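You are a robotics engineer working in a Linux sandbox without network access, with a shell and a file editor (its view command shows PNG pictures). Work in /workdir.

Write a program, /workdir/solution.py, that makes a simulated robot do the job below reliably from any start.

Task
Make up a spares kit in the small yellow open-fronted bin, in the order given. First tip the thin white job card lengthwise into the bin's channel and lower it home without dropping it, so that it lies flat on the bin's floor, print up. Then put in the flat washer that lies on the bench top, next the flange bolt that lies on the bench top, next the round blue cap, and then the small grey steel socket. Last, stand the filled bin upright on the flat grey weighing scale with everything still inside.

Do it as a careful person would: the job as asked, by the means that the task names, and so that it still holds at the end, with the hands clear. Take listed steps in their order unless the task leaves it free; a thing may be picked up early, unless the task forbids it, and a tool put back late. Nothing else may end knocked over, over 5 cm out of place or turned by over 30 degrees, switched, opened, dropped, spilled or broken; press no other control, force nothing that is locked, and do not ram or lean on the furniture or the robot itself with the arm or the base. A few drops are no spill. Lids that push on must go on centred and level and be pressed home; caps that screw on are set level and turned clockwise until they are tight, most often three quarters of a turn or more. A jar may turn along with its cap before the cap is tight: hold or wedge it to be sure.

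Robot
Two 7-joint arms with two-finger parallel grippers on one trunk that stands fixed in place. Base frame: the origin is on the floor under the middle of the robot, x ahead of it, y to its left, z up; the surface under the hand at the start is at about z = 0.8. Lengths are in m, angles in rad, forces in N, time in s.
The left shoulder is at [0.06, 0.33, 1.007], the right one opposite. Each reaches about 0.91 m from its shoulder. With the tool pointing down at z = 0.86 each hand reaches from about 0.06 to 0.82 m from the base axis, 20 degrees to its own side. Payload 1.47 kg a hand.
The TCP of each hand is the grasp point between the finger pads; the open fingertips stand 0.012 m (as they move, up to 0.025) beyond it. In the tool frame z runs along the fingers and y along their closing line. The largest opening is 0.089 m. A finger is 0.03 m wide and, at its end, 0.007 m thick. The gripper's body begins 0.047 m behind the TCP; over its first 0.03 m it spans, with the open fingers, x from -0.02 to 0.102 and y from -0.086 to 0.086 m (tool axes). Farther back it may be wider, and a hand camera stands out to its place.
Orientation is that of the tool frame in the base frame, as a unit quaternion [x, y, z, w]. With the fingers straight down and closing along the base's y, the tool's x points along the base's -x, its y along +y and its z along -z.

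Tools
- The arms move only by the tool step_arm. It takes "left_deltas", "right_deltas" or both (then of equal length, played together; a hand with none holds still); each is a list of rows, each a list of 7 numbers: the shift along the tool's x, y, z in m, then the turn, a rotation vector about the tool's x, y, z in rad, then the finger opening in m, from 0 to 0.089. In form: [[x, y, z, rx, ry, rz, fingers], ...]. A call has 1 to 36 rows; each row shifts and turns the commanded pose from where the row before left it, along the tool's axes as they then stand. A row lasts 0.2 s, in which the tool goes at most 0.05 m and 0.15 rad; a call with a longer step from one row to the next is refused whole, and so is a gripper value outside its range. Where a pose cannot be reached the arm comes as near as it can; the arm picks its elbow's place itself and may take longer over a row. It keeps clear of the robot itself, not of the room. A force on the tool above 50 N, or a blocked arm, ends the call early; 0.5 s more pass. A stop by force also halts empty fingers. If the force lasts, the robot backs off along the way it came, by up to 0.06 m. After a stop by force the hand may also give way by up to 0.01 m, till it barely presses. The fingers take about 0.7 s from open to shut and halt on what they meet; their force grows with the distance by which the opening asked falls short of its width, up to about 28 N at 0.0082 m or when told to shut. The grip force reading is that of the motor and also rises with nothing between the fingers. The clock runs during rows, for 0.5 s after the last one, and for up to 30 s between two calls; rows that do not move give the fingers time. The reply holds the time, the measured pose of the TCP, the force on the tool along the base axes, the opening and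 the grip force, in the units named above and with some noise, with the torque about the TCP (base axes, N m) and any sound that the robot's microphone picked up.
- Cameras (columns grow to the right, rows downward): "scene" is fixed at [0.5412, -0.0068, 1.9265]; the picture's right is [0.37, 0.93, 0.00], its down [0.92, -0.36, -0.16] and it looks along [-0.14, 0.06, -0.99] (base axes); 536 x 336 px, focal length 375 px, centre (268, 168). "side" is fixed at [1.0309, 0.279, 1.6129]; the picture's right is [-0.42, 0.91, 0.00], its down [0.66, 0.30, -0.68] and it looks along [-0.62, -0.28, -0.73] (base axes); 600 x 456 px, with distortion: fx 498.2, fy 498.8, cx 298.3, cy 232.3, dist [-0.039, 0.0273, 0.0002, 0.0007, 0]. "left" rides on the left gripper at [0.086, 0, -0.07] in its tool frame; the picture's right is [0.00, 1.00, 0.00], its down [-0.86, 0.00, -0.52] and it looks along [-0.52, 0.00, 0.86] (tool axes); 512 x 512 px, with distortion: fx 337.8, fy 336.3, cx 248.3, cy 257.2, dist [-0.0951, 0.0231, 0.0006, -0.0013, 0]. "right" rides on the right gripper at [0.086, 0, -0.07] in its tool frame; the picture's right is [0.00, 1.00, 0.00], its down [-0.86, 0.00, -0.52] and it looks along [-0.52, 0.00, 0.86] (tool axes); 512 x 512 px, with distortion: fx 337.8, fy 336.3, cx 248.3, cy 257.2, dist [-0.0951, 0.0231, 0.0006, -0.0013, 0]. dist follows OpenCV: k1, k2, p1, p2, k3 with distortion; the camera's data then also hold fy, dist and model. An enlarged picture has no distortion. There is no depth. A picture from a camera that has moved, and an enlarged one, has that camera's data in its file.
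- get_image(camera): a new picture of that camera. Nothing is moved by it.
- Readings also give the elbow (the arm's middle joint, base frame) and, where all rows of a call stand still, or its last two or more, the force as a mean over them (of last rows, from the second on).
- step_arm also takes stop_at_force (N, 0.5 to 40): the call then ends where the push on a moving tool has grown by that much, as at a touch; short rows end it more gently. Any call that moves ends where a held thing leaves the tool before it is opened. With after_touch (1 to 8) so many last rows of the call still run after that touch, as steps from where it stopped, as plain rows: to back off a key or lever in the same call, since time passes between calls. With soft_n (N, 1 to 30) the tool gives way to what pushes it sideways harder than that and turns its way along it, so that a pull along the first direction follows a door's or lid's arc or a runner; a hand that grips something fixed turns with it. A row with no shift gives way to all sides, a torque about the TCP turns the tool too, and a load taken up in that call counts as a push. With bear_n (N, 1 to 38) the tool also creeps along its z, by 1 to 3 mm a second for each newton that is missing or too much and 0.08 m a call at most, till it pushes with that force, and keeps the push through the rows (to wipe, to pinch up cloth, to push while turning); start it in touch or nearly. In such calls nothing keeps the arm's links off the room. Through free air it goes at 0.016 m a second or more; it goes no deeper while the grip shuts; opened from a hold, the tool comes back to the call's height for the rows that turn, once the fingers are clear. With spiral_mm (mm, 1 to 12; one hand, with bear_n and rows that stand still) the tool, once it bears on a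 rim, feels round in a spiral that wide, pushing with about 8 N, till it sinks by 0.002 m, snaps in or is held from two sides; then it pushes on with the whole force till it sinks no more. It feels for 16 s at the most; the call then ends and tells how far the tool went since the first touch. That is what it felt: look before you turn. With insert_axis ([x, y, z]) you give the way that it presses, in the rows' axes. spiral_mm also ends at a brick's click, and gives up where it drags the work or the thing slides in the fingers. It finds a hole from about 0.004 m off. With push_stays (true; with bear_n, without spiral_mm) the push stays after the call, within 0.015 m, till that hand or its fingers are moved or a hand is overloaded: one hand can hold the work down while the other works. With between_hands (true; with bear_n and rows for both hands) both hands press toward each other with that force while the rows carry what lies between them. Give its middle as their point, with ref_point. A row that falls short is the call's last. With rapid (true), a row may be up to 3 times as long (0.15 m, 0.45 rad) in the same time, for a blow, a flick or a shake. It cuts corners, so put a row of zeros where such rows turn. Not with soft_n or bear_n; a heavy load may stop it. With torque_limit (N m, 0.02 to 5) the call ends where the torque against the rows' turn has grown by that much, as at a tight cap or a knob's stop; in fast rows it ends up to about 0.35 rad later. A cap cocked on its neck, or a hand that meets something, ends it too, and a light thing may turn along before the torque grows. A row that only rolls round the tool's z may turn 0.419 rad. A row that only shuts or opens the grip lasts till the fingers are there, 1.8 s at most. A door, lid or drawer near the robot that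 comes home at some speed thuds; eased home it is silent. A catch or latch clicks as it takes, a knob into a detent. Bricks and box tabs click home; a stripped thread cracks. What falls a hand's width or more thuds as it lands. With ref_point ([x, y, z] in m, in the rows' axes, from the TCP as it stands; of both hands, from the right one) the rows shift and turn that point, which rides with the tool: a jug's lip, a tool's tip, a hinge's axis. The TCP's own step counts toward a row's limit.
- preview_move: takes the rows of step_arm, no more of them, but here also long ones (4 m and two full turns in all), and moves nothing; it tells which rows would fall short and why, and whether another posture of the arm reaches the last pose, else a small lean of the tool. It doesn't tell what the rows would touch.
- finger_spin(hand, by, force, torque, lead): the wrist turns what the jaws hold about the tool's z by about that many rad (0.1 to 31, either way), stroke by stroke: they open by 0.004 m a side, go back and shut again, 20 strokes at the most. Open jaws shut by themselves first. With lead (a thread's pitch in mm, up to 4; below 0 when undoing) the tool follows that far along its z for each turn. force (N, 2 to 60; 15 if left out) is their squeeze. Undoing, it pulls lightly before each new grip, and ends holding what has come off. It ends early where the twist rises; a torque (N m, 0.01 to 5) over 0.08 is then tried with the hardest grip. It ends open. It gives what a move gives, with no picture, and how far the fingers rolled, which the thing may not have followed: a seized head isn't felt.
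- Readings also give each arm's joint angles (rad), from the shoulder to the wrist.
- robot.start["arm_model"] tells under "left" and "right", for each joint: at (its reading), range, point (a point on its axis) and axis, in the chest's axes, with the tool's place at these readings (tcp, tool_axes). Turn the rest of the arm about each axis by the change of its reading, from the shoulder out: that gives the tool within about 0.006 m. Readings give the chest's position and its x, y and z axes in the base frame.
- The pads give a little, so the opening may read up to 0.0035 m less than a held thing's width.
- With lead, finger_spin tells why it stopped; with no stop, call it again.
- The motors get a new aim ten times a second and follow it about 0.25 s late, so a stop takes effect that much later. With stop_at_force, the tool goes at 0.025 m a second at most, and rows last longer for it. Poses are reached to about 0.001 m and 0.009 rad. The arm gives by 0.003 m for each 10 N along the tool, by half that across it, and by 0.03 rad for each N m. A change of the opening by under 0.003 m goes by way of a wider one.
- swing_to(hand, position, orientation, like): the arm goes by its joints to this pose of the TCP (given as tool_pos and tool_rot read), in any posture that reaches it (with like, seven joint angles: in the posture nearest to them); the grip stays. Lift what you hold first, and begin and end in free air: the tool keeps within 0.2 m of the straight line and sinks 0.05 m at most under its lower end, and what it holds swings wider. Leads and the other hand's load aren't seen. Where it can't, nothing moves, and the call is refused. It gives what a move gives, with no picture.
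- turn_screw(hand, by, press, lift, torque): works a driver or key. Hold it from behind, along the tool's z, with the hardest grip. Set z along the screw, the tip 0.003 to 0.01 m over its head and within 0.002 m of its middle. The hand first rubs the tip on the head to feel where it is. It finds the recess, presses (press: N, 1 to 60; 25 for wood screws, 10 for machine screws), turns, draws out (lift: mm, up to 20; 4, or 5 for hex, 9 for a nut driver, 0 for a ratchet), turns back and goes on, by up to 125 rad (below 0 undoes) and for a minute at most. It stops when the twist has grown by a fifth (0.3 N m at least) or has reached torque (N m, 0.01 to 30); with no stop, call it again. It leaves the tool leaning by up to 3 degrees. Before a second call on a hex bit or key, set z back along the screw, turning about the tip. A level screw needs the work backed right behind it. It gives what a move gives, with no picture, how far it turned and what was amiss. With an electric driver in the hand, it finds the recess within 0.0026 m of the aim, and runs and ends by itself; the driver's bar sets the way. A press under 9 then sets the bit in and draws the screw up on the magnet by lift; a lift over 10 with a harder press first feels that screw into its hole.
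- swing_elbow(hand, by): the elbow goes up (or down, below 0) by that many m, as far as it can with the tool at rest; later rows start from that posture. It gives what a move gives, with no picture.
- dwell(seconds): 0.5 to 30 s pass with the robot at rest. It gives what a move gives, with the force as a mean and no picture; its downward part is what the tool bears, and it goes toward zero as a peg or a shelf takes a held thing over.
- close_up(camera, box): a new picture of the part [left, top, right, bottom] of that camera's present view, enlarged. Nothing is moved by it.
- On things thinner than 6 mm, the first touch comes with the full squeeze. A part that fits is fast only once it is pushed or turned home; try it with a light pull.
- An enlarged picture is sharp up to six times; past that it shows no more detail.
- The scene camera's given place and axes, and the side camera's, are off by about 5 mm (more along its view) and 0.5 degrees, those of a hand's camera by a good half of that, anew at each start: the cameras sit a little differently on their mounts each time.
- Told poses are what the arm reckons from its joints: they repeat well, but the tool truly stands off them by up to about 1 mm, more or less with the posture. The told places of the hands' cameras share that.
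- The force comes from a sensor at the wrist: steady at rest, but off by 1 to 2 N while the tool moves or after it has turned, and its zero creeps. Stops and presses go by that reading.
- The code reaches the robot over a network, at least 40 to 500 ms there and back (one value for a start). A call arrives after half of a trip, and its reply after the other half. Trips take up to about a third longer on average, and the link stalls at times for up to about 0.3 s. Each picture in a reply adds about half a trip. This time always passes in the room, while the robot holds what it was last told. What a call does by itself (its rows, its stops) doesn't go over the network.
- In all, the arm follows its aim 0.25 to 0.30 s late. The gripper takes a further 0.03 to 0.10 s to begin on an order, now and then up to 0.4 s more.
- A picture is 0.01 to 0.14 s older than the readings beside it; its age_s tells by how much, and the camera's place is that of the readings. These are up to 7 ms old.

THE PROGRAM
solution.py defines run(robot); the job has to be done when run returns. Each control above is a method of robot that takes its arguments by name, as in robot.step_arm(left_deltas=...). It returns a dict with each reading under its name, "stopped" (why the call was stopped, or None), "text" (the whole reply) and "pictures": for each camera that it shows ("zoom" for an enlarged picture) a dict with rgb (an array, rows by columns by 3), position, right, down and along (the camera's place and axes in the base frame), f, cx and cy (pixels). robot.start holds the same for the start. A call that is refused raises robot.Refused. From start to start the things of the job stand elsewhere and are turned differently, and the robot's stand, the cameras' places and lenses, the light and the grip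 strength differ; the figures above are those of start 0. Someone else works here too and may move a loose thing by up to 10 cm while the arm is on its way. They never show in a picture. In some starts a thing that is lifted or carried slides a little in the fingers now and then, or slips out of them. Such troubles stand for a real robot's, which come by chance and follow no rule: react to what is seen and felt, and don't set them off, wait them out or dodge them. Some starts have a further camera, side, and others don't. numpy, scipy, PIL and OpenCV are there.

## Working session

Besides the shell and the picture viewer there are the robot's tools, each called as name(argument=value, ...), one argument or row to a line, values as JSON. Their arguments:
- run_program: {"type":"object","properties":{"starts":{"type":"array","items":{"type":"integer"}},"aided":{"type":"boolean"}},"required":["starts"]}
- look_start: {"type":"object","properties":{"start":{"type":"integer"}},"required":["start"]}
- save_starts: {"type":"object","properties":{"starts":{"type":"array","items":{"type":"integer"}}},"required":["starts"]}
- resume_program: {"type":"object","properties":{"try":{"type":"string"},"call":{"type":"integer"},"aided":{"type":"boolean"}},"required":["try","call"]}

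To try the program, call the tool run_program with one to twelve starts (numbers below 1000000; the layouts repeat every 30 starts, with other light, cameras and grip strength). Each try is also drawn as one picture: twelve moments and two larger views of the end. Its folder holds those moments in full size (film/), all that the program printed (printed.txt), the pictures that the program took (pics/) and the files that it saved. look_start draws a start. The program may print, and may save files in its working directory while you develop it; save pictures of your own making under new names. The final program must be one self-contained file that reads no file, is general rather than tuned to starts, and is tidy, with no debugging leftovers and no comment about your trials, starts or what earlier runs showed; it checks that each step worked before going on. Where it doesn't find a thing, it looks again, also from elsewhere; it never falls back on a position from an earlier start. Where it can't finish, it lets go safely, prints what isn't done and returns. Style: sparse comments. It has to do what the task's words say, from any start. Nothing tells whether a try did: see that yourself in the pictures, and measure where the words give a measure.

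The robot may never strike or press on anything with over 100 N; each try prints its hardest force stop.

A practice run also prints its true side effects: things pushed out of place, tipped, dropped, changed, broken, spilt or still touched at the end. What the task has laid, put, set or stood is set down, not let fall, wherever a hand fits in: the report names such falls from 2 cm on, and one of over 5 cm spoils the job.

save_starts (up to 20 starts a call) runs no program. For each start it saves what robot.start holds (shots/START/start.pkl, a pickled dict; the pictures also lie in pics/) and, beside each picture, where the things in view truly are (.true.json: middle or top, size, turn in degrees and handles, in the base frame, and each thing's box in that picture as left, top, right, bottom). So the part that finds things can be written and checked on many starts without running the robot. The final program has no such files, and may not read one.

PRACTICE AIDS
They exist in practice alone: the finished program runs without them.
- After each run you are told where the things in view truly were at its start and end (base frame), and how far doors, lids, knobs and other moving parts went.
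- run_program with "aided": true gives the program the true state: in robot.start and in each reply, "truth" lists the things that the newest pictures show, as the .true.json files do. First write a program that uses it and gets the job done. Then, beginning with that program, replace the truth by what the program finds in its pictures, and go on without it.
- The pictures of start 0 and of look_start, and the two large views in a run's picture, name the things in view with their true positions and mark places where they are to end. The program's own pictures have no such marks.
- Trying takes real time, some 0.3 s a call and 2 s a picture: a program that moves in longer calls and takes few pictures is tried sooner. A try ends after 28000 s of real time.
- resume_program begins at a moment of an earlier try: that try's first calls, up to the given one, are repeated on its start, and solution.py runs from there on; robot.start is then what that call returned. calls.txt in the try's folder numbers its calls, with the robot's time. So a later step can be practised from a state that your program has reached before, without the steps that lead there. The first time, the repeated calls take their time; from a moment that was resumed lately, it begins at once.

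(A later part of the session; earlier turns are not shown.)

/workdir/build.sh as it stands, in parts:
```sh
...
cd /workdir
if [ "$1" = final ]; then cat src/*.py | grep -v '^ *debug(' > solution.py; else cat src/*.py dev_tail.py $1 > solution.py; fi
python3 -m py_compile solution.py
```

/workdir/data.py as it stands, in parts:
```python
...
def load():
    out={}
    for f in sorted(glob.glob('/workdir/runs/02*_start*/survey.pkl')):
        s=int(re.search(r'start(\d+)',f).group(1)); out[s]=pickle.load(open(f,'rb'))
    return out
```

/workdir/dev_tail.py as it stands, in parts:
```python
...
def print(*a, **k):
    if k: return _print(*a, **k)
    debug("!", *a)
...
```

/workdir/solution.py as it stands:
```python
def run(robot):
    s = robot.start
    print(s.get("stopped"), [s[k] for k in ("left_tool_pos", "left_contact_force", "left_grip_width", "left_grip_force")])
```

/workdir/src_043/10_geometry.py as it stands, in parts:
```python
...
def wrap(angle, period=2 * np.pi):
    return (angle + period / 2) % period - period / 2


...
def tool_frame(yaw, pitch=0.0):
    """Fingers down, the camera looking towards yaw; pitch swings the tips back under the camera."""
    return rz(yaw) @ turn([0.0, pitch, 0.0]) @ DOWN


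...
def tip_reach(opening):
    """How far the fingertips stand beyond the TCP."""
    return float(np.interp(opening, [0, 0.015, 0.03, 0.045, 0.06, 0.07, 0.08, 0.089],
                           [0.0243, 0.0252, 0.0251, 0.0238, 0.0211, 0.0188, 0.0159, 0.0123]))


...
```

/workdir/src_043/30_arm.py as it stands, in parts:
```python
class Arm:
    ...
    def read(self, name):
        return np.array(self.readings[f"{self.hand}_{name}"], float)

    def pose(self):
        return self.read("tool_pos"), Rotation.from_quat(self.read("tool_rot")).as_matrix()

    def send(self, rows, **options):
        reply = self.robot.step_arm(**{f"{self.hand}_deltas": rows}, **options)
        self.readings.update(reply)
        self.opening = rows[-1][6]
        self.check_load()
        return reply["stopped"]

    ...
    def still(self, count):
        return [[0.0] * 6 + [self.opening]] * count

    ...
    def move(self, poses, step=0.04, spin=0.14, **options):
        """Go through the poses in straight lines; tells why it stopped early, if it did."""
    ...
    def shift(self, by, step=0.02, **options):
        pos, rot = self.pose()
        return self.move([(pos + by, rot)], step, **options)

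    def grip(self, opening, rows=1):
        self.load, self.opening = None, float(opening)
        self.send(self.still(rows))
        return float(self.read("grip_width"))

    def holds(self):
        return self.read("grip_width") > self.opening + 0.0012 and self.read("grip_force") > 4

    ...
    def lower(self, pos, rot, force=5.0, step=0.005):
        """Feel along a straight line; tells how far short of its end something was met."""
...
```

resume_program(
  try="044_start153",
  call=170,
)

```text
start 153: the program ran to its end; ended at 376 s after 0 calls; force stops 0; side effects: none; picture: runs/050_start153/film.png
truly, at the start (base frame, m): job card middle [0.548, 0.384, 0.8], turned -110.0 degrees; small bolt bin top [0.62, 0.05, 0.804], turned 180.0 degrees; washer middle [0.527, 0.032, 0.801], turned 1.0 degrees; flange bolt middle [0.452, 0.11, 0.808], turned 127.0 degrees; new breather cap middle [0.52, 0.283, 0.808], turned 166.0 degrees; socket middle [0.529, 0.105, 0.814], turned 128.0 degrees; small bolt bin middle [0.62, 0.052, 0.837], turned 180.0 degrees; bench scale middle [0.464, -0.215, 0.809], turned 117.0 degrees; bench scale tare button middle [0.515, -0.127, 0.819], slid to -0.0 (shut 0.0, open 0.002)
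truly, at the end (base frame, m): job card middle [0.684, 0.185, 0.804], turned 105.0 degrees; small bolt bin top [0.681, 0.196, 0.804], turned -165.0 degrees; washer middle [0.527, 0.031, 0.801], turned 5.0 degrees; flange bolt middle [0.452, 0.11, 0.808], turned 127.0 degrees; new breather cap middle [0.52, 0.283, 0.808], turned 166.0 degrees; socket middle [0.529, 0.105, 0.814], turned 128.0 degrees; small bolt bin middle [0.681, 0.198, 0.837], turned -165.0 degrees; bench scale middle [0.464, -0.215, 0.809], turned 117.0 degrees; bench scale tare button middle [0.515, -0.127, 0.819], slid to -0.0 (shut 0.0, open 0.002); sponge middle [0.75, 0.05, 0.816]; rubber stamp middle [0.73, -0.25, 0.839], turned -90.0 degrees; left bench drawer middle [0.544, 0.35, 0.675], slid to 0.0 (shut 0.0, open 0.38); bronze bush middle [0.886, 0.09, 0.815], turned -90.0 degrees; bronze bush middle [0.878, 0.145, 0.815], turned -90.0 degrees; bronze bush middle [0.87, 0.2, 0.815], turned -90.0 degrees; ink pad middle [0.87, -0.275, 0.808], turned -90.0 degrees
truly, parts that move: bench scale tare button slides from 0 (shut) to 2 (open) mm: -0 at the start, -0 to -0 on the way, -0 at the end; left bench drawer slides from 0 (shut) to 380 (open) mm: 0 at the start, 0 to 0 on the way, 0 at the end
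None [[0.5277, 0.0297, 0.8256], [0.0, -1.7, 3.2], 0.028, 0.1]
```

resume_program(
  try="044_start153",
  call=171,
)

```text
start 153: the program ran to its end; ended at 378 s after 0 calls; force stops 0; side effects: none; picture: runs/051_start153/film.png
truly, at the start (base frame, m): job card middle [0.548, 0.384, 0.8], turned -110.0 degrees; small bolt bin top [0.62, 0.05, 0.804], turned 180.0 degrees; washer middle [0.527, 0.032, 0.801], turned 1.0 degrees; flange bolt middle [0.452, 0.11, 0.808], turned 127.0 degrees; new breather cap middle [0.52, 0.283, 0.808], turned 166.0 degrees; socket middle [0.529, 0.105, 0.814], turned 128.0 degrees; small bolt bin middle [0.62, 0.052, 0.837], turned 180.0 degrees; bench scale middle [0.464, -0.215, 0.809], turned 117.0 degrees; bench scale tare button middle [0.515, -0.127, 0.819], slid to -0.0 (shut 0.0, open 0.002)
truly, at the end (base frame, m): job card middle [0.684, 0.185, 0.804], turned 105.0 degrees; small bolt bin top [0.681, 0.196, 0.804], turned -165.0 degrees; washer middle [0.527, 0.032, 0.801], turned 5.0 degrees; flange bolt middle [0.452, 0.11, 0.808], turned 127.0 degrees; new breather cap middle [0.52, 0.283, 0.808], turned 166.0 degrees; socket middle [0.529, 0.105, 0.814], turned 128.0 degrees; small bolt bin middle [0.681, 0.198, 0.837], turned -165.0 degrees; bench scale middle [0.464, -0.215, 0.809], turned 117.0 degrees; bench scale tare button middle [0.515, -0.127, 0.819], slid to -0.0 (shut 0.0, open 0.002); sponge middle [0.75, 0.05, 0.816]; rubber stamp middle [0.73, -0.25, 0.839], turned -90.0 degrees; left bench drawer middle [0.544, 0.35, 0.675], slid to 0.0 (shut 0.0, open 0.38); bronze bush middle [0.886, 0.09, 0.815], turned -90.0 degrees; bronze bush middle [0.878, 0.145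, 0.815], turned -90.0 degrees; bronze bush middle [0.87, 0.2, 0.815], turned -90.0 degrees; ink pad middle [0.87, -0.275, 0.808], turned -90.0 degrees
truly, parts that move: bench scale tare button slides from 0 (shut) to 2 (open) mm: -0 at the start, -0 to -0 on the way, -0 at the end; left bench drawer slides from 0 (shut) to 380 (open) mm: 0 at the start, 0 to 0 on the way, 0 at the end
None [[0.5276, 0.0303, 0.8257], [-0.3, -1.4, 3.9], 0.0264, 0.3]
```

resume_program(
  try="044_start153",
  call=172,
)

```text
start 153: the program ran to its end; ended at 380 s after 0 calls; force stops 0; side effects: washer is still touched; picture: runs/052_start153/film.png
truly, at the start (base frame, m): job card middle [0.548, 0.384, 0.8], turned -110.0 degrees; small bolt bin top [0.62, 0.05, 0.804], turned 180.0 degrees; washer middle [0.527, 0.032, 0.801], turned 1.0 degrees; flange bolt middle [0.452, 0.11, 0.808], turned 127.0 degrees; new breather cap middle [0.52, 0.283, 0.808], turned 166.0 degrees; socket middle [0.529, 0.105, 0.814], turned 128.0 degrees; small bolt bin middle [0.62, 0.052, 0.837], turned 180.0 degrees; bench scale middle [0.464, -0.215, 0.809], turned 117.0 degrees; bench scale tare button middle [0.515, -0.127, 0.819], slid to -0.0 (shut 0.0, open 0.002)
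truly, at the end (base frame, m): job card middle [0.684, 0.185, 0.804], turned 105.0 degrees; small bolt bin top [0.681, 0.196, 0.804], turned -165.0 degrees; washer middle [0.527, 0.032, 0.801], turned 5.0 degrees; flange bolt middle [0.452, 0.11, 0.808], turned 127.0 degrees; new breather cap middle [0.52, 0.283, 0.808], turned 166.0 degrees; socket middle [0.529, 0.105, 0.814], turned 128.0 degrees; small bolt bin middle [0.681, 0.198, 0.837], turned -165.0 degrees; bench scale middle [0.464, -0.215, 0.809], turned 117.0 degrees; bench scale tare button middle [0.515, -0.127, 0.819], slid to -0.0 (shut 0.0, open 0.002); sponge middle [0.75, 0.05, 0.816]; rubber stamp middle [0.73, -0.25, 0.839], turned -90.0 degrees; left bench drawer middle [0.544, 0.35, 0.675], slid to 0.0 (shut 0.0, open 0.38); bronze bush middle [0.886, 0.09, 0.815], turned -90.0 degrees; bronze bush middle [0.878, 0.145, 0.815], turned -90.0 degrees; bronze bush middle [0.87, 0.2, 0.815], turned -90.0 degrees; ink pad middle [0.87, -0.275, 0.808], turned -90.0 degrees
truly, parts that move: bench scale tare button slides from 0 (shut) to 2 (open) mm: -0 at the start, -0 to -0 on the way, -0 at the end; left bench drawer slides from 0 (shut) to 380 (open) mm: 0 at the start, 0 to 0 on the way, 0 at the end
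None [[0.5276, 0.0305, 0.8258], [-0.6, -0.4, 2.8], 0.026, 9.1]
```

resume_program(
  try="044_start153",
  call=174,
)

```text
start 153: the program ran to its end; ended at 383 s after 0 calls; force stops 1, the hardest at 50 N; side effects: none; picture: runs/053_start153/film.png
truly, at the start (base frame, m): job card middle [0.548, 0.384, 0.8], turned -110.0 degrees; small bolt bin top [0.62, 0.05, 0.804], turned 180.0 degrees; washer middle [0.527, 0.032, 0.801], turned 1.0 degrees; flange bolt middle [0.452, 0.11, 0.808], turned 127.0 degrees; new breather cap middle [0.52, 0.283, 0.808], turned 166.0 degrees; socket middle [0.529, 0.105, 0.814], turned 128.0 degrees; small bolt bin middle [0.62, 0.052, 0.837], turned 180.0 degrees; bench scale middle [0.464, -0.215, 0.809], turned 117.0 degrees; bench scale tare button middle [0.515, -0.127, 0.819], slid to -0.0 (shut 0.0, open 0.002)
truly, at the end (base frame, m): job card middle [0.684, 0.185, 0.804], turned 105.0 degrees; small bolt bin top [0.681, 0.196, 0.804], turned -165.0 degrees; washer middle [0.525, 0.04, 0.801], turned 5.0 degrees; flange bolt middle [0.452, 0.11, 0.808], turned 127.0 degrees; new breather cap middle [0.52, 0.283, 0.808], turned 166.0 degrees; socket middle [0.529, 0.105, 0.814], turned 128.0 degrees; small bolt bin middle [0.681, 0.198, 0.837], turned -165.0 degrees; bench scale middle [0.464, -0.215, 0.809], turned 117.0 degrees; bench scale tare button middle [0.515, -0.127, 0.819], slid to -0.0 (shut 0.0, open 0.002); sponge middle [0.75, 0.05, 0.816]; rubber stamp middle [0.73, -0.25, 0.839], turned -90.0 degrees; left bench drawer middle [0.544, 0.35, 0.675], slid to 0.0 (shut 0.0, open 0.38); bronze bush middle [0.886, 0.09, 0.815], turned -90.0 degrees; bronze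 bush middle [0.878, 0.145, 0.815], turned -90.0 degrees; bronze bush middle [0.87, 0.2, 0.815], turned -90.0 degrees; ink pad middle [0.87, -0.275, 0.808], turned -90.0 degrees
truly, parts that move: bench scale tare button slides from 0 (shut) to 2 (open) mm: -0 at the start, -0 to -0 on the way, -0 at the end; left bench drawer slides from 0 (shut) to 380 (open) mm: 0 at the start, 0 to 0 on the way, 0 at the end
stopped in row 3 (left hand): the force on the tool passed its limit at 50 N (the readings are from after the stop); the commanded pose is now the measured one [[0.527, 0.0311, 0.8283], [0.3, 0.4, -0.1], 0.0156, 0.1]
```

```bash
cd /workdir; cat > x7.py <<'E'

import pickle
def debug(*a): pass
def run(robot):
    s = pickle.load(open('/workdir/shots/3/start.pkl', 'rb'))
    class R:
        start = {**{k: s[k] for k in ("arm_model", "chest axes", "chest position")}, **robot.start}
        Refused = robot.Refused
        def __getattr__(self, n): return getattr(robot, n)
    arm = Arm(R(), dict(robot.start), "left")
    rng = np.random.default_rng(SEED)
    arm.opening = 0.042
    for k in range(COUNT):
        h, sq = CONDS[k % len(CONDS)]
        arm.grip(0.042)
        pos, rot = arm.pose()
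        arm.move([(at(pos, 0.06), rot)])
        t = [x for x in robot.get_image(camera="left")["truth"] if x["name"] == "washer" and abs(x["centre"][2] - 0.8) < 0.02]
        if not t: print("lost"); return
        t = t[0]
        skew = rng.uniform(-7, 7); off = rng.uniform(-0.002, 0.002, 2)
        yaw = np.radians(-175 + wrap(t["yaw"] + 175, 60) + skew)
        pos, rot = at(np.array(t["centre"][:2]) + off, tip_reach(0.027)), tool_frame(yaw)
        arm.move([(pos + UP * 0.006, rot)], 0.02)
        arm.lower(pos - UP * 0.006, rot, 2.0, 0.001)
        z0 = arm.pose()[0][2]
        held = arm.nip(0.028); z1 = arm.pose()[0][2]; ok = arm.holds(); f = arm.read("grip_force")
        if not ok or held > 0.027:
            print(h, sq, f"skew {skew:.0f} nip {held} not ok"); continue
        arm.shift(UP * h)
        arm.opening = sq
        stopped = arm.send(arm.still(3))
        good = arm.holds()
        print(h, sq, f"skew {skew:.0f} nip {held} {f} dz {1000 * (z1 - z0):.1f} ->", arm.read("grip_width"), arm.read("grip_force"), "" if good else "POP", (stopped or "")[-90:-60])
        if good: arm.shift(-UP * (h - 0.0005), 0.004)
E
(cat src/*.py x7.py; echo 'SEED, COUNT, CONDS = 1, 90, [(0.003, 0.018), (0.003, 0.0205), (0.010, 0.018)]') | sed "s#^    s = pickle.load.*#    s = MODEL#" > solution.py; python3 - <<'E'
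import pickle,glob
s=pickle.load(open(sorted(glob.glob('runs/045_start153/state*.pkl'))[0],'rb'))['start']
open('solution.py','a').write('\nMODEL = '+repr(s)+'\n')
print(repr(s)[:200])
E
python3 -m py_compile solution.py
```

```text
{'arm_model': {'left': {'at': [1.17496, -0.63251, -0.45134, 1.98252, -0.26372, 1.73364, -2.38517], 'range': [[-3.05433, 3.05433], [-2.02458, 2.05949], [-3.05433, 3.05433], [-0.05236, 3.15905], [-3.054
```

resume_program(
  try="044_start153",
  call=170,
  aided=true,
)

```text
start 153: the program ran to its end; ended at 2163 s after 1168 calls; force stops 1, the hardest at 50 N; side effects: washer is still touched; picture: runs/054_start153/film.png
truly, at the start (base frame, m): job card middle [0.548, 0.384, 0.8], turned -110.0 degrees; small bolt bin top [0.62, 0.05, 0.804], turned 180.0 degrees; washer middle [0.527, 0.032, 0.801], turned 1.0 degrees; flange bolt middle [0.452, 0.11, 0.808], turned 127.0 degrees; new breather cap middle [0.52, 0.283, 0.808], turned 166.0 degrees; socket middle [0.529, 0.105, 0.814], turned 128.0 degrees; small bolt bin middle [0.62, 0.052, 0.837], turned 180.0 degrees; bench scale middle [0.464, -0.215, 0.809], turned 117.0 degrees; bench scale tare button middle [0.515, -0.127, 0.819], slid to -0.0 (shut 0.0, open 0.002)
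truly, at the end (base frame, m): job card middle [0.684, 0.185, 0.804], turned 105.0 degrees; small bolt bin top [0.681, 0.196, 0.804], turned -165.0 degrees; washer middle [0.508, 0.161, 0.801], turned 19.0 degrees; flange bolt middle [0.452, 0.11, 0.808], turned 127.0 degrees; new breather cap middle [0.52, 0.283, 0.808], turned 166.0 degrees; socket middle [0.55, 0.158, 0.808], turned -148.0 degrees; small bolt bin middle [0.681, 0.198, 0.837], turned -165.0 degrees; bench scale middle [0.464, -0.215, 0.809], turned 117.0 degrees; left bench drawer middle [0.544, 0.35, 0.675], slid to 0.0 (shut 0.0, open 0.38); sponge middle [0.75, 0.05, 0.816]; bench scale tare button middle [0.515, -0.127, 0.819], slid to -0.0 (shut 0.0, open 0.002); bronze bush middle [0.87, 0.2, 0.815], turned -90.0 degrees; bronze bush middle [0.878, 0.145, 0.815], turned -90.0 degrees; bronze bush middle [0.886, 0.09, 0.815], turned -90.0 degrees; front right nut middle [0.884, 0.328, 0.929], turned -90.0 degrees
truly, parts that move: bench scale tare button slides from 0 (shut) to 2 (open) mm: -0 at the start, -0 to -0 on the way, -0 at the end; left bench drawer slides from 0 (shut) to 380 (open) mm: 0 at the start, 0 to 0 on the way, 0 at the end
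 3 nip 0.026 8.2 dz 0.8 -> 0.026 26.5  
0.01 0.018 skew -0 nip 0.026 8.4 dz 1.2 -> 0.026 26.3  
0.003 0.018 skew 0 nip 0.026 7.5 dz 1.4 -> 0.026 26.8  
0.003 0.0205 skew 4 nip 0.026 8.9 dz 0.9 -> 0.026 27.0  
0.01 0.018 skew 7 nip 0.026 7.9 dz 1.3 -> 0.026 26.7  
0.003 0.018 skew 5 nip 0.026 8.0 dz 1.3 -> 0.026 27.1  
0.003 0.0205 skew -4 nip 0.026 6.6 dz 0.9 -> 0.026 26.9  
0.01 0.018 skew 5 nip 0.026 7.6 dz 1.2 -> 0.026 26.8  
0.003 0.018 skew 2 nip 0.026 8.1 dz 1.2 -> 0.026 26.5  
0.003 0.0205 skew -3 nip 0.026 8.3 dz 1.1 -> 0.026 26.6  
0.01 0.018 skew -4 nip 0.026 7.0 dz 1.2 -> 0.018 0.3 POP ow 2 (left hand): the held thi
0.003 0.018 skew -2 nip 0.026 7.5 dz 1.1 -> 0.026 26.8  
0.003 0.0205 skew -2 nip 0.026 8.6 dz 1.2 -> 0.026 27.5  
0.01 0.018 skew -0 nip 0.026 8.1 dz 0.9 -> 0.026 26.9  
0.003 0.018 skew 3 nip 0.026 7.9 dz 0.7 -> 0.026 26.8  
0.003 0.0205 skew 6 nip 0.026 8.4 dz 1.2 -> 0.026 26.6  
0.01 0.018 skew 7 nip 0.026 7.0 dz 1.2 -> 0.026 26.6  
0.003 0.018 skew 1 nip 0.026 8.2 dz 1.3 -> 0.026 27.2  
0.003 0.0205 skew -2 nip 0.026 9.0 dz 1.1 -> 0.026 26.9  
0.01 0.018 skew -1 nip 0.026 7.9 dz 1.5 -> 0.026 26.8  
0.003 0.018 skew -5 nip 0.026 7.7 dz 1.4 -> 0.026 26.4  
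0.003 0.0205 skew -2 nip 0.026 8.3 dz 0.9 -> 0.026 26.5  
0.01 0.018 skew 5 nip 0.026 7.7 dz 1.3 -> 0.026 26.7  
0.003 0.018 skew -3 nip 0.026 8.2 dz 1.2 -> 0.026 26.7  
0.003 0.0205 skew -6 nip 0.026 7.1 dz 0.9 -> 0.026 26.8  
0.01 0.018 skew 4 nip 0.026 8.6 dz 1.3 -> 0.026 26.4  
0.003 0.018 skew -7 nip 0.026 8.2 dz 1.5 -> 0.026 26.8  
0.003 0.0205 skew 1 nip 0.026 7.7 dz 1.2 -> 0.026 26.6  
0.01 0.018 skew -5 nip 0.026 8.6 dz 1.7 -> 0.026 26.3  
0.003 0.018 skew 3 nip 0.026 8.0 dz 1.1 -> 0.026 26.8  
0.003 0.0205 skew -6 nip 0.026 8.1 dz 0.9 -> 0.026 26.2  
0.01 0.018 skew 1 nip 0.026 7.7 dz 1.3 -> 0.026 26.9  
0.003 0.018 skew 6 nip 0.026 8.1 dz 1.1 -> 0.026 26.5  
0.003 0.0205 skew 5 nip 0.026 8.0 dz 1.2 -> 0.026 26.6  
0.01 0.018 skew -5 nip 0.026 8.4 dz 1.1 -> 0.026 26.3  
0.003 0.018 skew 1 nip 0.026 8.6 dz 1.3 -> 0.026 26.3  
0.003 0.0205 skew -3 nip 0.026 9.6 dz 1.0 -> 0.026 26.8  
0.01 0.018 skew 2 nip 0.026 7.5 dz 1.2 -> 0.026 26.3  
0.003 0.018 skew -1 nip 0.026 7.8 dz 1.0 -> 0.026 27.0  
0.003 0.0205 skew -2 nip 0.026 8.3 dz 1.1 -> 0.026 27.1  
0.01 0.018 skew -4 nip 0.026 7.9 dz 1.0 -> 0.026 26.5  
0.003 0.018 skew 5 nip 0.026 7.6 dz 1.0 -> 0.026 26.7  
0.003 0.0205 skew 5 nip 0.026 7.6 dz 1.1 -> 0.026 26.9  
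0.01 0.018 skew 6 nip 0.026 7.6 dz 1.0 -> 0.026 26.9
```

```bash
cd /workdir; grep -n POP runs/054_start153/printed.txt; grep -c . runs/054_start153/printed.txt; grep -n -i "stop" runs/054_start153/printed.txt | head; cat x7.py | tail -60; ls runs | tail -20
```

```text
5:0.003 0.0205 skew -2 nip 0.0256 7.2 dz 1.3 -> 0.0204 0.3 POP ow 3 (left hand): the held thi
9:0.01 0.018 skew 6 nip 0.026 8.0 dz 0.8 -> 0.018 0.0 POP ow 3 (left hand): the held thi
30:0.01 0.018 skew -5 nip 0.0256 5.2 dz 1.5 -> 0.0176 0.2 POP 
57:0.01 0.018 skew -4 nip 0.026 7.0 dz 1.2 -> 0.018 0.3 POP ow 2 (left hand): the held thi
90

import pickle
def debug(*a): pass
def run(robot):
    s = pickle.load(open('/workdir/shots/3/start.pkl', 'rb'))
    class R:
        start = {**{k: s[k] for k in ("arm_model", "chest axes", "chest position")}, **robot.start}
        Refused = robot.Refused
        def __getattr__(self, n): return getattr(robot, n)
    arm = Arm(R(), dict(robot.start), "left")
    rng = np.random.default_rng(SEED)
    arm.opening = 0.042
    for k in range(COUNT):
        h, sq = CONDS[k % len(CONDS)]
        arm.grip(0.042)
        pos, rot = arm.pose()
        arm.move([(at(pos, 0.06), rot)])
        t = [x for x in robot.get_image(camera="left")["truth"] if x["name"] == "washer" and abs(x["centre"][2] - 0.8) < 0.02]
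        if not t: print("lost"); return
        t = t[0]
        skew = rng.uniform(-7, 7); off = rng.uniform(-0.002, 0.002, 2)
        yaw = np.radians(-175 + wrap(t["yaw"] + 175, 60) + skew)
        pos, rot = at(np.array(t["centre"][:2]) + off, tip_reach(0.027)), tool_frame(yaw)
        arm.move([(pos + UP * 0.006, rot)], 0.02)
        arm.lower(pos - UP * 0.006, rot, 2.0, 0.001)
        z0 = arm.pose()[0][2]
        held = arm.nip(0.028); z1 = arm.pose()[0][2]; ok = arm.holds(); f = arm.read("grip_force")
        if not ok or held > 0.027:
            print(h, sq, f"skew {skew:.0f} nip {held} not ok"); continue
        arm.shift(UP * h)
        arm.opening = sq
        stopped = arm.send(arm.still(3))
        good = arm.holds()
        print(h, sq, f"skew {skew:.0f} nip {held} {f} dz {1000 * (z1 - z0):.1f} ->", arm.read("grip_width"), arm.read("grip_force"), "" if good else "POP", (stopped or "")[-90:-60])
        if good: arm.shift(-UP * (h - 0.0005), 0.004)
044_start147
044_start148
044_start149
044_start150
044_start151
044_start152
044_start153
044_start154
044_start155
044_start156
045_start153
046_start153
047_start153
048_start153
049_start153
050_start153
051_start153
052_start153
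053_start153
054_start153
```

```bash
cd /workdir; cat build.sh; md5sum final_044.py; diff -r src src_043 && echo same; wc -l final_044.py
```

```text
#!/bin/bash
cd /workdir
if [ "$1" = final ]; then cat src/*.py | grep -v '^ *debug(' > solution.py; else cat src/*.py dev_tail.py $1 > solution.py; fi
python3 -m py_compile solution.py
f091eb476f139dc02455fc2c7c243491  final_044.py
same
1722 final_044.py
```

```bash
cd /workdir; ./build.sh final; md5sum solution.py final_044.py; sed -n 1,420p solution.py
```

```text
f091eb476f139dc02455fc2c7c243491  solution.py
f091eb476f139dc02455fc2c7c243491  final_044.py
"""Make up the spares kit in the yellow bin and stand the bin on the scale."""
import collections
import contextlib
import itertools

import cv2
import numpy as np
from scipy import ndimage
from scipy.optimize import least_squares
from scipy.spatial.transform import Rotation

UP = np.array([0.0, 0.0, 1.0])
DOWN = np.diag([-1.0, 1.0, -1.0])
BENCH = 0.8
CLEAR = BENCH + 0.16
OPEN = 0.089
HANDS = ("left", "right")
CAMERA = np.array([0.086, 0.0, -0.07])
WHITE = float(np.log(252 + 12))

CARD_L, CARD_W = 0.127, 0.076
# The bin's own y runs from its open front to its back wall.
BIN_HALF = np.array([0.0485, 0.0805])
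BIN_FRONT, BIN_BACK = -0.075, 0.0765
BIN_FLOOR, BIN_LIP, BIN_RIM = 0.004, 0.036, 0.075
SCALE_HALF, SCALE_TOP = np.array([0.085, 0.110]), 0.018


class Failed(Exception):
    """A step of the job can't be done."""


class Retry(Exception):
    """This attempt at a step went wrong, but another may work."""


# What a hand holds: its outline in the tool frame, and the tool's pose and its own when it was taken.
Load = collections.namedtuple("Load", "name outline origin pose")


def unit(v):
    v = np.asarray(v, float)
    return v / np.linalg.norm(v, axis=-1, keepdims=True)


def wrap(angle, period=2 * np.pi):
    return (angle + period / 2) % period - period / 2


def turn(rotvec):
    return Rotation.from_rotvec(rotvec).as_matrix()


def rotvec(matrix):
    return Rotation.from_matrix(matrix).as_rotvec()


def rz(angle):
    c, s, zero = np.cos(angle), np.sin(angle), np.zeros_like(angle, float)
    return np.stack([c, -s, zero, s, c, zero, zero, zero, zero + 1], -1).reshape(*np.shape(angle), 3, 3)


def ramp(value, low, high):
    return np.clip((value - low) / (high - low), 0, 1).astype(np.float32)


def at(xy, height):
    """The point at this height over the bench."""
    return np.asarray(xy)[..., [0, 1, 1]] * [1, 1, 0] + UP * (BENCH + height)


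def place(pose, points):
    """Points of a thing at a pose (x, y, yaw), given in its own frame; one pose, or one point, or many of both."""
    pose, points = np.asarray(pose, float), np.asarray(points, float)
    origin = at(pose, 0.0).reshape(*pose.shape[:-1], *[1] * (points.ndim - 1), 3)
    return points @ np.swapaxes(rz(pose[..., 2]), -1, -2) + origin


def tool_frame(yaw, pitch=0.0):
    """Fingers down, the camera looking towards yaw; pitch swings the tips back under the camera."""
    return rz(yaw) @ turn([0.0, pitch, 0.0]) @ DOWN


def yaw_and_lean(rot):
    axis = np.cross(-UP, rot[:, 2])
    lean = axis / np.sinc(np.arccos(np.clip(-rot[2, 2], -1, 1)) / np.pi)
    upright = turn(-lean) @ rot
    return np.arctan2(-upright[1, 0], -upright[0, 0]), lean


def tip_reach(opening):
    """How far the fingertips stand beyond the TCP."""
    return float(np.interp(opening, [0, 0.015, 0.03, 0.045, 0.06, 0.07, 0.08, 0.089],
                           [0.0243, 0.0252, 0.0251, 0.0238, 0.0211, 0.0188, 0.0159, 0.0123]))


def hand_points(opening):
    """Points over the underside of the hand, in the tool frame."""
    tip, half = tip_reach(opening), opening / 2
    finger = [(0, 0), (0.007, 0), (0.013, 0.008), (0.02, 0.036), (0.033, 0.046), (0.046, 0.054)]
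    points = [(x, side * (half + y), tip - z)
              for x in (-0.015, -0.005, 0.005, 0.015) for side in (-1, 1) for y, z in finger]
    points += [(x, y, -0.047) for x in (-0.022, 0.022) for y in (-0.05, -0.025, 0, 0.025, 0.05)]
    points += [(x, y, -0.05) for x in (0.05, 0.075, 0.102) for y in (-0.022, 0, 0.022)]
    points += [(-0.062, y, -0.075) for y in (-0.025, 0, 0.025)]
    points += [(0.06 * np.cos(a), 0.06 * np.sin(a), z) for a in np.arange(8) * np.pi / 4 for z in (-0.11, -0.17)]
    return np.array(points)
class Kinematics:
    """One arm's joints, for batches of poses."""

    def __init__(self, start, hand):
        model = start["arm_model"][hand]
        chest = np.array(start["chest axes"], float).T
        origin = np.array(start["chest position"], float)
        self.zero = np.array(model["at"], float)
        self.low, self.high = np.array(model["range"], float).T
        self.points = np.array(model["point"]) @ chest.T + origin
        self.axes = unit(np.array(model["axis"]) @ chest.T)
        self.tcp = chest @ np.array(model["tcp"]) + origin
        self.tool = Rotation.from_matrix(chest @ np.array(model["tool_axes"]).T).as_matrix()
        self.cross = np.array([np.cross(np.eye(3), a) for a in self.axes])

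    def forward(self, q):
        rot = np.tile(np.eye(3), (len(q), 1, 1))
        shift = np.zeros((len(q), 3))
        points, axes = np.empty((2, len(q), 7, 3))
        for j, k in enumerate(self.cross):
            points[:, j] = rot @ self.points[j] + shift
            axes[:, j] = rot @ self.axes[j]
            a = (q[:, j] - self.zero[j])[:, None, None]
            rot = rot @ (np.eye(3) + np.sin(a) * k + (1 - np.cos(a)) * (k @ k))
            shift = points[:, j] - rot @ self.points[j]
        return rot @ self.tcp + shift, rot @ self.tool, points, axes

    def follow(self, q, pos, rot, rounds, relax=0.0):
        """Joints near q that reach the poses, and the miss. The last joint is left unbounded."""
        q = np.array(q, float)
        for i in range(rounds):
            p, r, points, axes = self.forward(q)
            miss = np.hstack([pos - p, 0.3 * rotvec(rot @ r.transpose(0, 2, 1))])
            jac = np.concatenate([np.cross(axes, p[:, None] - points), 0.3 * axes], 2)
            drift = np.zeros_like(q)
            if i < rounds - 4:
                drift[:, [2, 4]] = -relax * q[:, [2, 4]]
            wanted = miss - np.einsum("nji,nj->ni", jac, drift)
            square = jac.transpose(0, 2, 1) @ jac + 4e-4 * np.eye(6)
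            step = drift + (jac @ np.linalg.solve(square, wanted[..., None]))[..., 0]
            q += step / np.maximum(1, np.abs(step).max(1, keepdims=True) / 0.4)
            q[:, :6] = np.clip(q[:, :6], self.low[:6], self.high[:6])
        return q, np.linalg.norm(miss, axis=1)

    def natural(self, pos, rot):
        """Elbow-up joints for the poses, and the miss."""
        wrist = pos - 0.24 * rot[:, :, 2] - self.points[0]
        q = np.tile([0.0, 0.0, 0.0, 1.6, 0.0, 1.6, 0.0], (len(pos), 1))
        ahead = self.forward(q[:1])[0][0] - self.points[0]
        bearing = np.arctan2(wrist[:, 1], wrist[:, 0]) - np.arctan2(ahead[1], ahead[0])
        q[:, 0] = wrap(bearing * self.axes[0, 2])
        _, r, _, axes = self.forward(q)
        q[:, 6] = np.einsum("ni,ni->n", rotvec(rot @ r.transpose(0, 2, 1)), axes[:, 6])
        q, miss = self.follow(q, pos, rot, 30, relax=0.15)
        q[:, 6] = wrap(q[:, 6])
        return q, miss

    def path_strain(self, pos, rot):
        """For paths along the first axis: 0 if easy, a few near the joints' limits, 100 out of reach."""
        shape = np.broadcast_shapes(np.shape(pos)[:-1], np.shape(rot)[:-2])
        pos = np.broadcast_to(pos, (*shape, 3)).reshape(-1, 3)
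        rot = np.broadcast_to(rot, (*shape, 3, 3)).reshape(-1, 3, 3)
        wrist = pos - 0.247 * rot[:, :, 2]
        cost, roll = np.full(len(pos), 100.0), np.zeros(len(pos))
        near = np.linalg.norm(wrist - self.points[0], axis=1) < 0.73
        if near.any():
            q, miss = self.natural(pos[near], rot[near])
            slack = np.minimum(q - self.low, self.high - q)
            posts = np.array([[0.0, 0.0], self.points[0, :2] * [1, -1], self.points[0, :2]])
            body = np.stack([pos, wrist, pos + rot @ CAMERA], 1)[near, :, None, :2]
            cost[near] = (100 * (miss > 0.002) + 4 * ramp(q[:, 3], 0.85, 0.35) + 8 * ramp(slack[:, 6], 0.5, 0.0) ** 2
                          + 4 * ramp(slack[:, :6], 0.3, 0.0).sum(1)
                          + 8 * ramp(np.linalg.norm(body - posts, axis=-1).min((1, 2)), 0.19, 0.12))
            roll[near] = q[:, 6]
        return cost.reshape(shape).max(0) + 100 * (np.ptp(roll.reshape(shape), axis=0) > np.pi)

    def strain(self, pos, rot):
        """The strain of coming down to these poses."""
        pos = np.broadcast_to(pos, np.broadcast_shapes(np.shape(pos), np.shape(rot)[:-1]))
        return self.path_strain(np.array([pos, pos + UP * np.maximum(CLEAR - pos[..., 2:], 0)]), rot)

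    def stretch(self, xy):
        """A quick guess at the strain of working there with the fingers down."""
        radius = np.linalg.norm(xy[..., :2] - self.points[0, :2], axis=-1)
        return 100 * (ramp(radius, 0.25, 0.19) ** 2 + ramp(radius, 0.68, 0.76) ** 2)


class Arm:
    """Moves one arm; `readings` is shared by both."""

    def __init__(self, robot, readings, hand):
        self.robot, self.readings, self.hand = robot, readings, hand
        self.joints = Kinematics(robot.start, hand)
        self.shoulder = self.joints.points[0]
        self.side = np.sign(self.shoulder[1])
        self.opening = OPEN
        self.load, self.knocks = None, 0
        self.camera = Camera()

    def read(self, name):
        return np.array(self.readings[f"{self.hand}_{name}"], float)

    def pose(self):
        return self.read("tool_pos"), Rotation.from_quat(self.read("tool_rot")).as_matrix()

    def send(self, rows, **options):
        reply = self.robot.step_arm(**{f"{self.hand}_deltas": rows}, **options)
        self.readings.update(reply)
        self.opening = rows[-1][6]
        self.check_load()
        return reply["stopped"]

    def check_load(self):
        if self.load and self.read("grip_width") < self.opening + 0.0012:
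            name, self.load = self.load.name, None
            raise Retry(f"the {name} slipped out of the fingers")

    def take(self, name, pose, outline):
        pos, rot = self.pose()
        self.load = Load(name, (place(pose, outline) - pos) @ rot, (pos, rot), pose)

    def still(self, count):
        return [[0.0] * 6 + [self.opening]] * count

    def rows(self, poses, step, spin):
        here, frame = self.pose()
        rows = []
        for pos, rot in poses:
            twist = rotvec(frame.T @ rot)
            count = int(max(np.linalg.norm(pos - here) / step, np.linalg.norm(twist) / spin)) + 1
            for i in range(count):
                shift = (frame @ turn(twist * i / count)).T @ (pos - here)
                rows.append([*(shift / count).tolist(), *(twist / count).tolist(), self.opening])
            here, frame = pos, rot
        return rows

    def move(self, poses, step=0.04, spin=0.14, **options):
        """Go through the poses in straight lines; tells why it stopped early, if it did."""
        rows = self.rows(poses, step, spin)
        for i in range(0, len(rows), 36):
            stopped = self.send(rows[i:i + 36], **options)
            if stopped:
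                return stopped
        return None

    def shift(self, by, step=0.02, **options):
        pos, rot = self.pose()
        return self.move([(pos + by, rot)], step, **options)

    def grip(self, opening, rows=1):
        self.load, self.opening = None, float(opening)
        self.send(self.still(rows))
        return float(self.read("grip_width"))

    def holds(self):
        return self.read("grip_width") > self.opening + 0.0012 and self.read("grip_force") > 4

    def nip(self, opening):
        """Close along the bench until the grip just holds; a hard squeeze would ride up over a thin rim."""
        self.send(self.still(3), bear_n=3)
        for closer in (0.0, 0.002, 0.004):
            self.opening = opening - closer
            self.send(self.still(5), bear_n=3)
            if self.holds():
                break
        return float(self.read("grip_width"))

    def rise(self, height=CLEAR):
        """Straight up; if that fails, away from the wrist's stop and from the end of the arm's reach."""
        for attempt in range(5):
            pos, rot = self.pose()
            if pos[2] > height - 0.003:
                return
            roll, out = self.read("joint angles")[6], (pos - self.shoulder) * [1, 1, 0]
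            if attempt > 1 and abs(roll) > self.joints.high[6] - 0.05:
                rot = rot @ rz(-np.copysign(0.2, roll))
            if attempt > 1 and np.linalg.norm(out) > 0.6:
                pos -= 0.03 * unit(out)
            self.move([(at(pos, height - BENCH), rot)], 0.02)
        raise Failed(f"the {self.hand} hand can't rise")

    def lower(self, pos, rot, force=5.0, step=0.005):
        """Feel along a straight line; tells how far short of its end something was met."""
        short = np.inf
        while self.move([(pos, rot)], step, stop_at_force=force):
            before, short = short, float(np.linalg.norm(self.pose()[0] - pos))
            # The force reading drifts, so a touch counts only when it comes twice.
            if short > before - 0.001:
                return short
            step = min(step, 0.002)
        return 0.0

    def route(self, pos, rot, height):
        """Poses up, across at this TCP height and down, turning the way the wrist allows."""
        here, frame = self.pose()
        start, end = [np.array([*p[:2], max(p[2], height)]) for p in (here, pos)]
        (yaw0, lean0), (yaw1, lean1) = yaw_and_lean(frame), yaw_and_lean(rot)
        shoulder = self.shoulder[:2]
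        keep_off = min(0.3, *(np.linalg.norm(p[:2] - shoulder) for p in (start, end)))
        short = wrap(yaw1 - yaw0)
        routes = []
        for swing in (short, short - np.copysign(2 * np.pi, short)):
            count = int(max(np.linalg.norm(end - start) / 0.035,
                            (abs(swing) + np.linalg.norm(lean1 - lean0)) / 0.135)) + 1
            poses = [(start, frame)]
            for t in np.arange(1, count + 1) / count:
                point = start + t * (end - start)
                out = point[:2] - shoulder
                point[:2] = shoulder + unit(out) * max(np.linalg.norm(out), keep_off)
                poses.append((point, turn(lean0 + t * (lean1 - lean0)) @ tool_frame(yaw0 + t * swing)))
            q = self.read("joint angles")[None]
            for point, orientation in poses + [(pos, rot)]:
                q, _ = self.joints.follow(q, point[None], orientation[None], 3)
            routes.append((abs(q[0, 6]), poses))
            if abs(q[0, 6]) < self.joints.high[6]:
                break
        return min(routes, key=lambda r: r[0])[1] + [(pos, rot)]

    def twist(self, pos, rot):
        """A small cost for how far the wrist has to roll to get to these poses."""
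        return 0.12 * np.abs(self.joints.natural(pos, rot)[0][:, 6] - self.read("joint angles")[6])

    def is_at(self, pos, rot):
        here, frame = self.pose()
        return np.linalg.norm(here - pos) < 0.005 and np.linalg.norm(rotvec(frame.T @ rot)) < 0.04

    def straighten(self, pos, rot):
        """Take the elbow-up posture at this pose; straight moves let the elbow wander off."""
        like = np.clip(self.joints.natural(pos[None], rot[None])[0][0], self.joints.low, self.joints.high)
        if np.abs(like - self.read("joint angles")).max() > 0.2 or not self.is_at(pos, rot):
            try:
                self.readings.update(self.robot.swing_to(hand=self.hand, position=pos.tolist(), like=like.tolist(),
                                                         orientation=Rotation.from_matrix(rot).as_quat().tolist()))
            except self.robot.Refused:
                self.readings.update(self.robot.swing_elbow(hand=self.hand, by=0.2))
            self.check_load()

    def back_off(self, towards):
        self.shift(np.clip(towards - self.pose()[0], -0.04, 0.04))
        self.knocks += 1
        if self.knocks > 1:
            raise Failed(f"the {self.hand} hand keeps running into something")

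    def travel(self, pos, rot, height=CLEAR):
        level = self.load and self.load.name == "bin"
        for _ in range(3):
            *across, goal = self.route(pos, rot, height)
            self.rise(min(height, CLEAR))
            stopped = self.move(across) or ""
            if "force" in stopped:
                self.back_off(across[0][0])
            if not stopped and self.pose()[0][2] > CLEAR - 0.01 and not level:
                self.straighten(*across[-1])
            if self.is_at(*across[-1]) and not self.is_at(*goal):
                self.move([goal])
            if self.is_at(*goal):
                return
            height = max(height, CLEAR) + 0.03
        raise Retry(f"the {self.hand} hand can't get where it should")

    def look(self, past_load=True):
        picture = self.robot.get_image(camera=self.hand)["pictures"][self.hand]
        pos, rot = self.pose()
        hidden = [*finger_outlines(float(self.read("grip_width")))]
        if self.load and past_load:
            hidden.append(self.load.outline)
        return View(picture, self.camera, [piece @ rot.T + pos for piece in hidden])


class Grid:
    """A patch of the bench as an array: rows along x, columns along y."""

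    def __init__(self, low, high, cell):
        self.low, self.cell = np.array(low, float), cell
        self.shape = tuple(np.ceil((np.array(high) - self.low) / cell).astype(int))

    def xy(self, index):
        return self.low + self.cell * np.asarray(index, float)

    def index(self, xy):
        return (np.asarray(xy)[..., :2] - self.low) / self.cell

    def centres(self):
        return self.xy(np.moveaxis(np.indices(self.shape), 0, -1))

    def lookup(self, values, xy):
        i = np.clip(np.rint(self.index(xy)).astype(int), 0, np.array(self.shape) - 1)
        return values[i[..., 0], i[..., 1]]


def blur(image, sigma):
    return cv2.GaussianBlur(np.asarray(image, np.float32), (0, 0), sigma)


def disc(radius):
    return cv2.getStructuringElement(cv2.MORPH_ELLIPSE, (2 * radius + 1,) * 2)


def clipped(log):
    return ramp(log, WHITE - 0.07, WHITE)


class Camera:
    """What is learnt of a hand's camera: how far it sits off its told place, and how the bench looks to it."""

    def __init__(self):
        self.mount, self.bench = np.zeros(6), None


class View:
    """An undistorted picture from a hand's camera."""
    SIZE = 600
```

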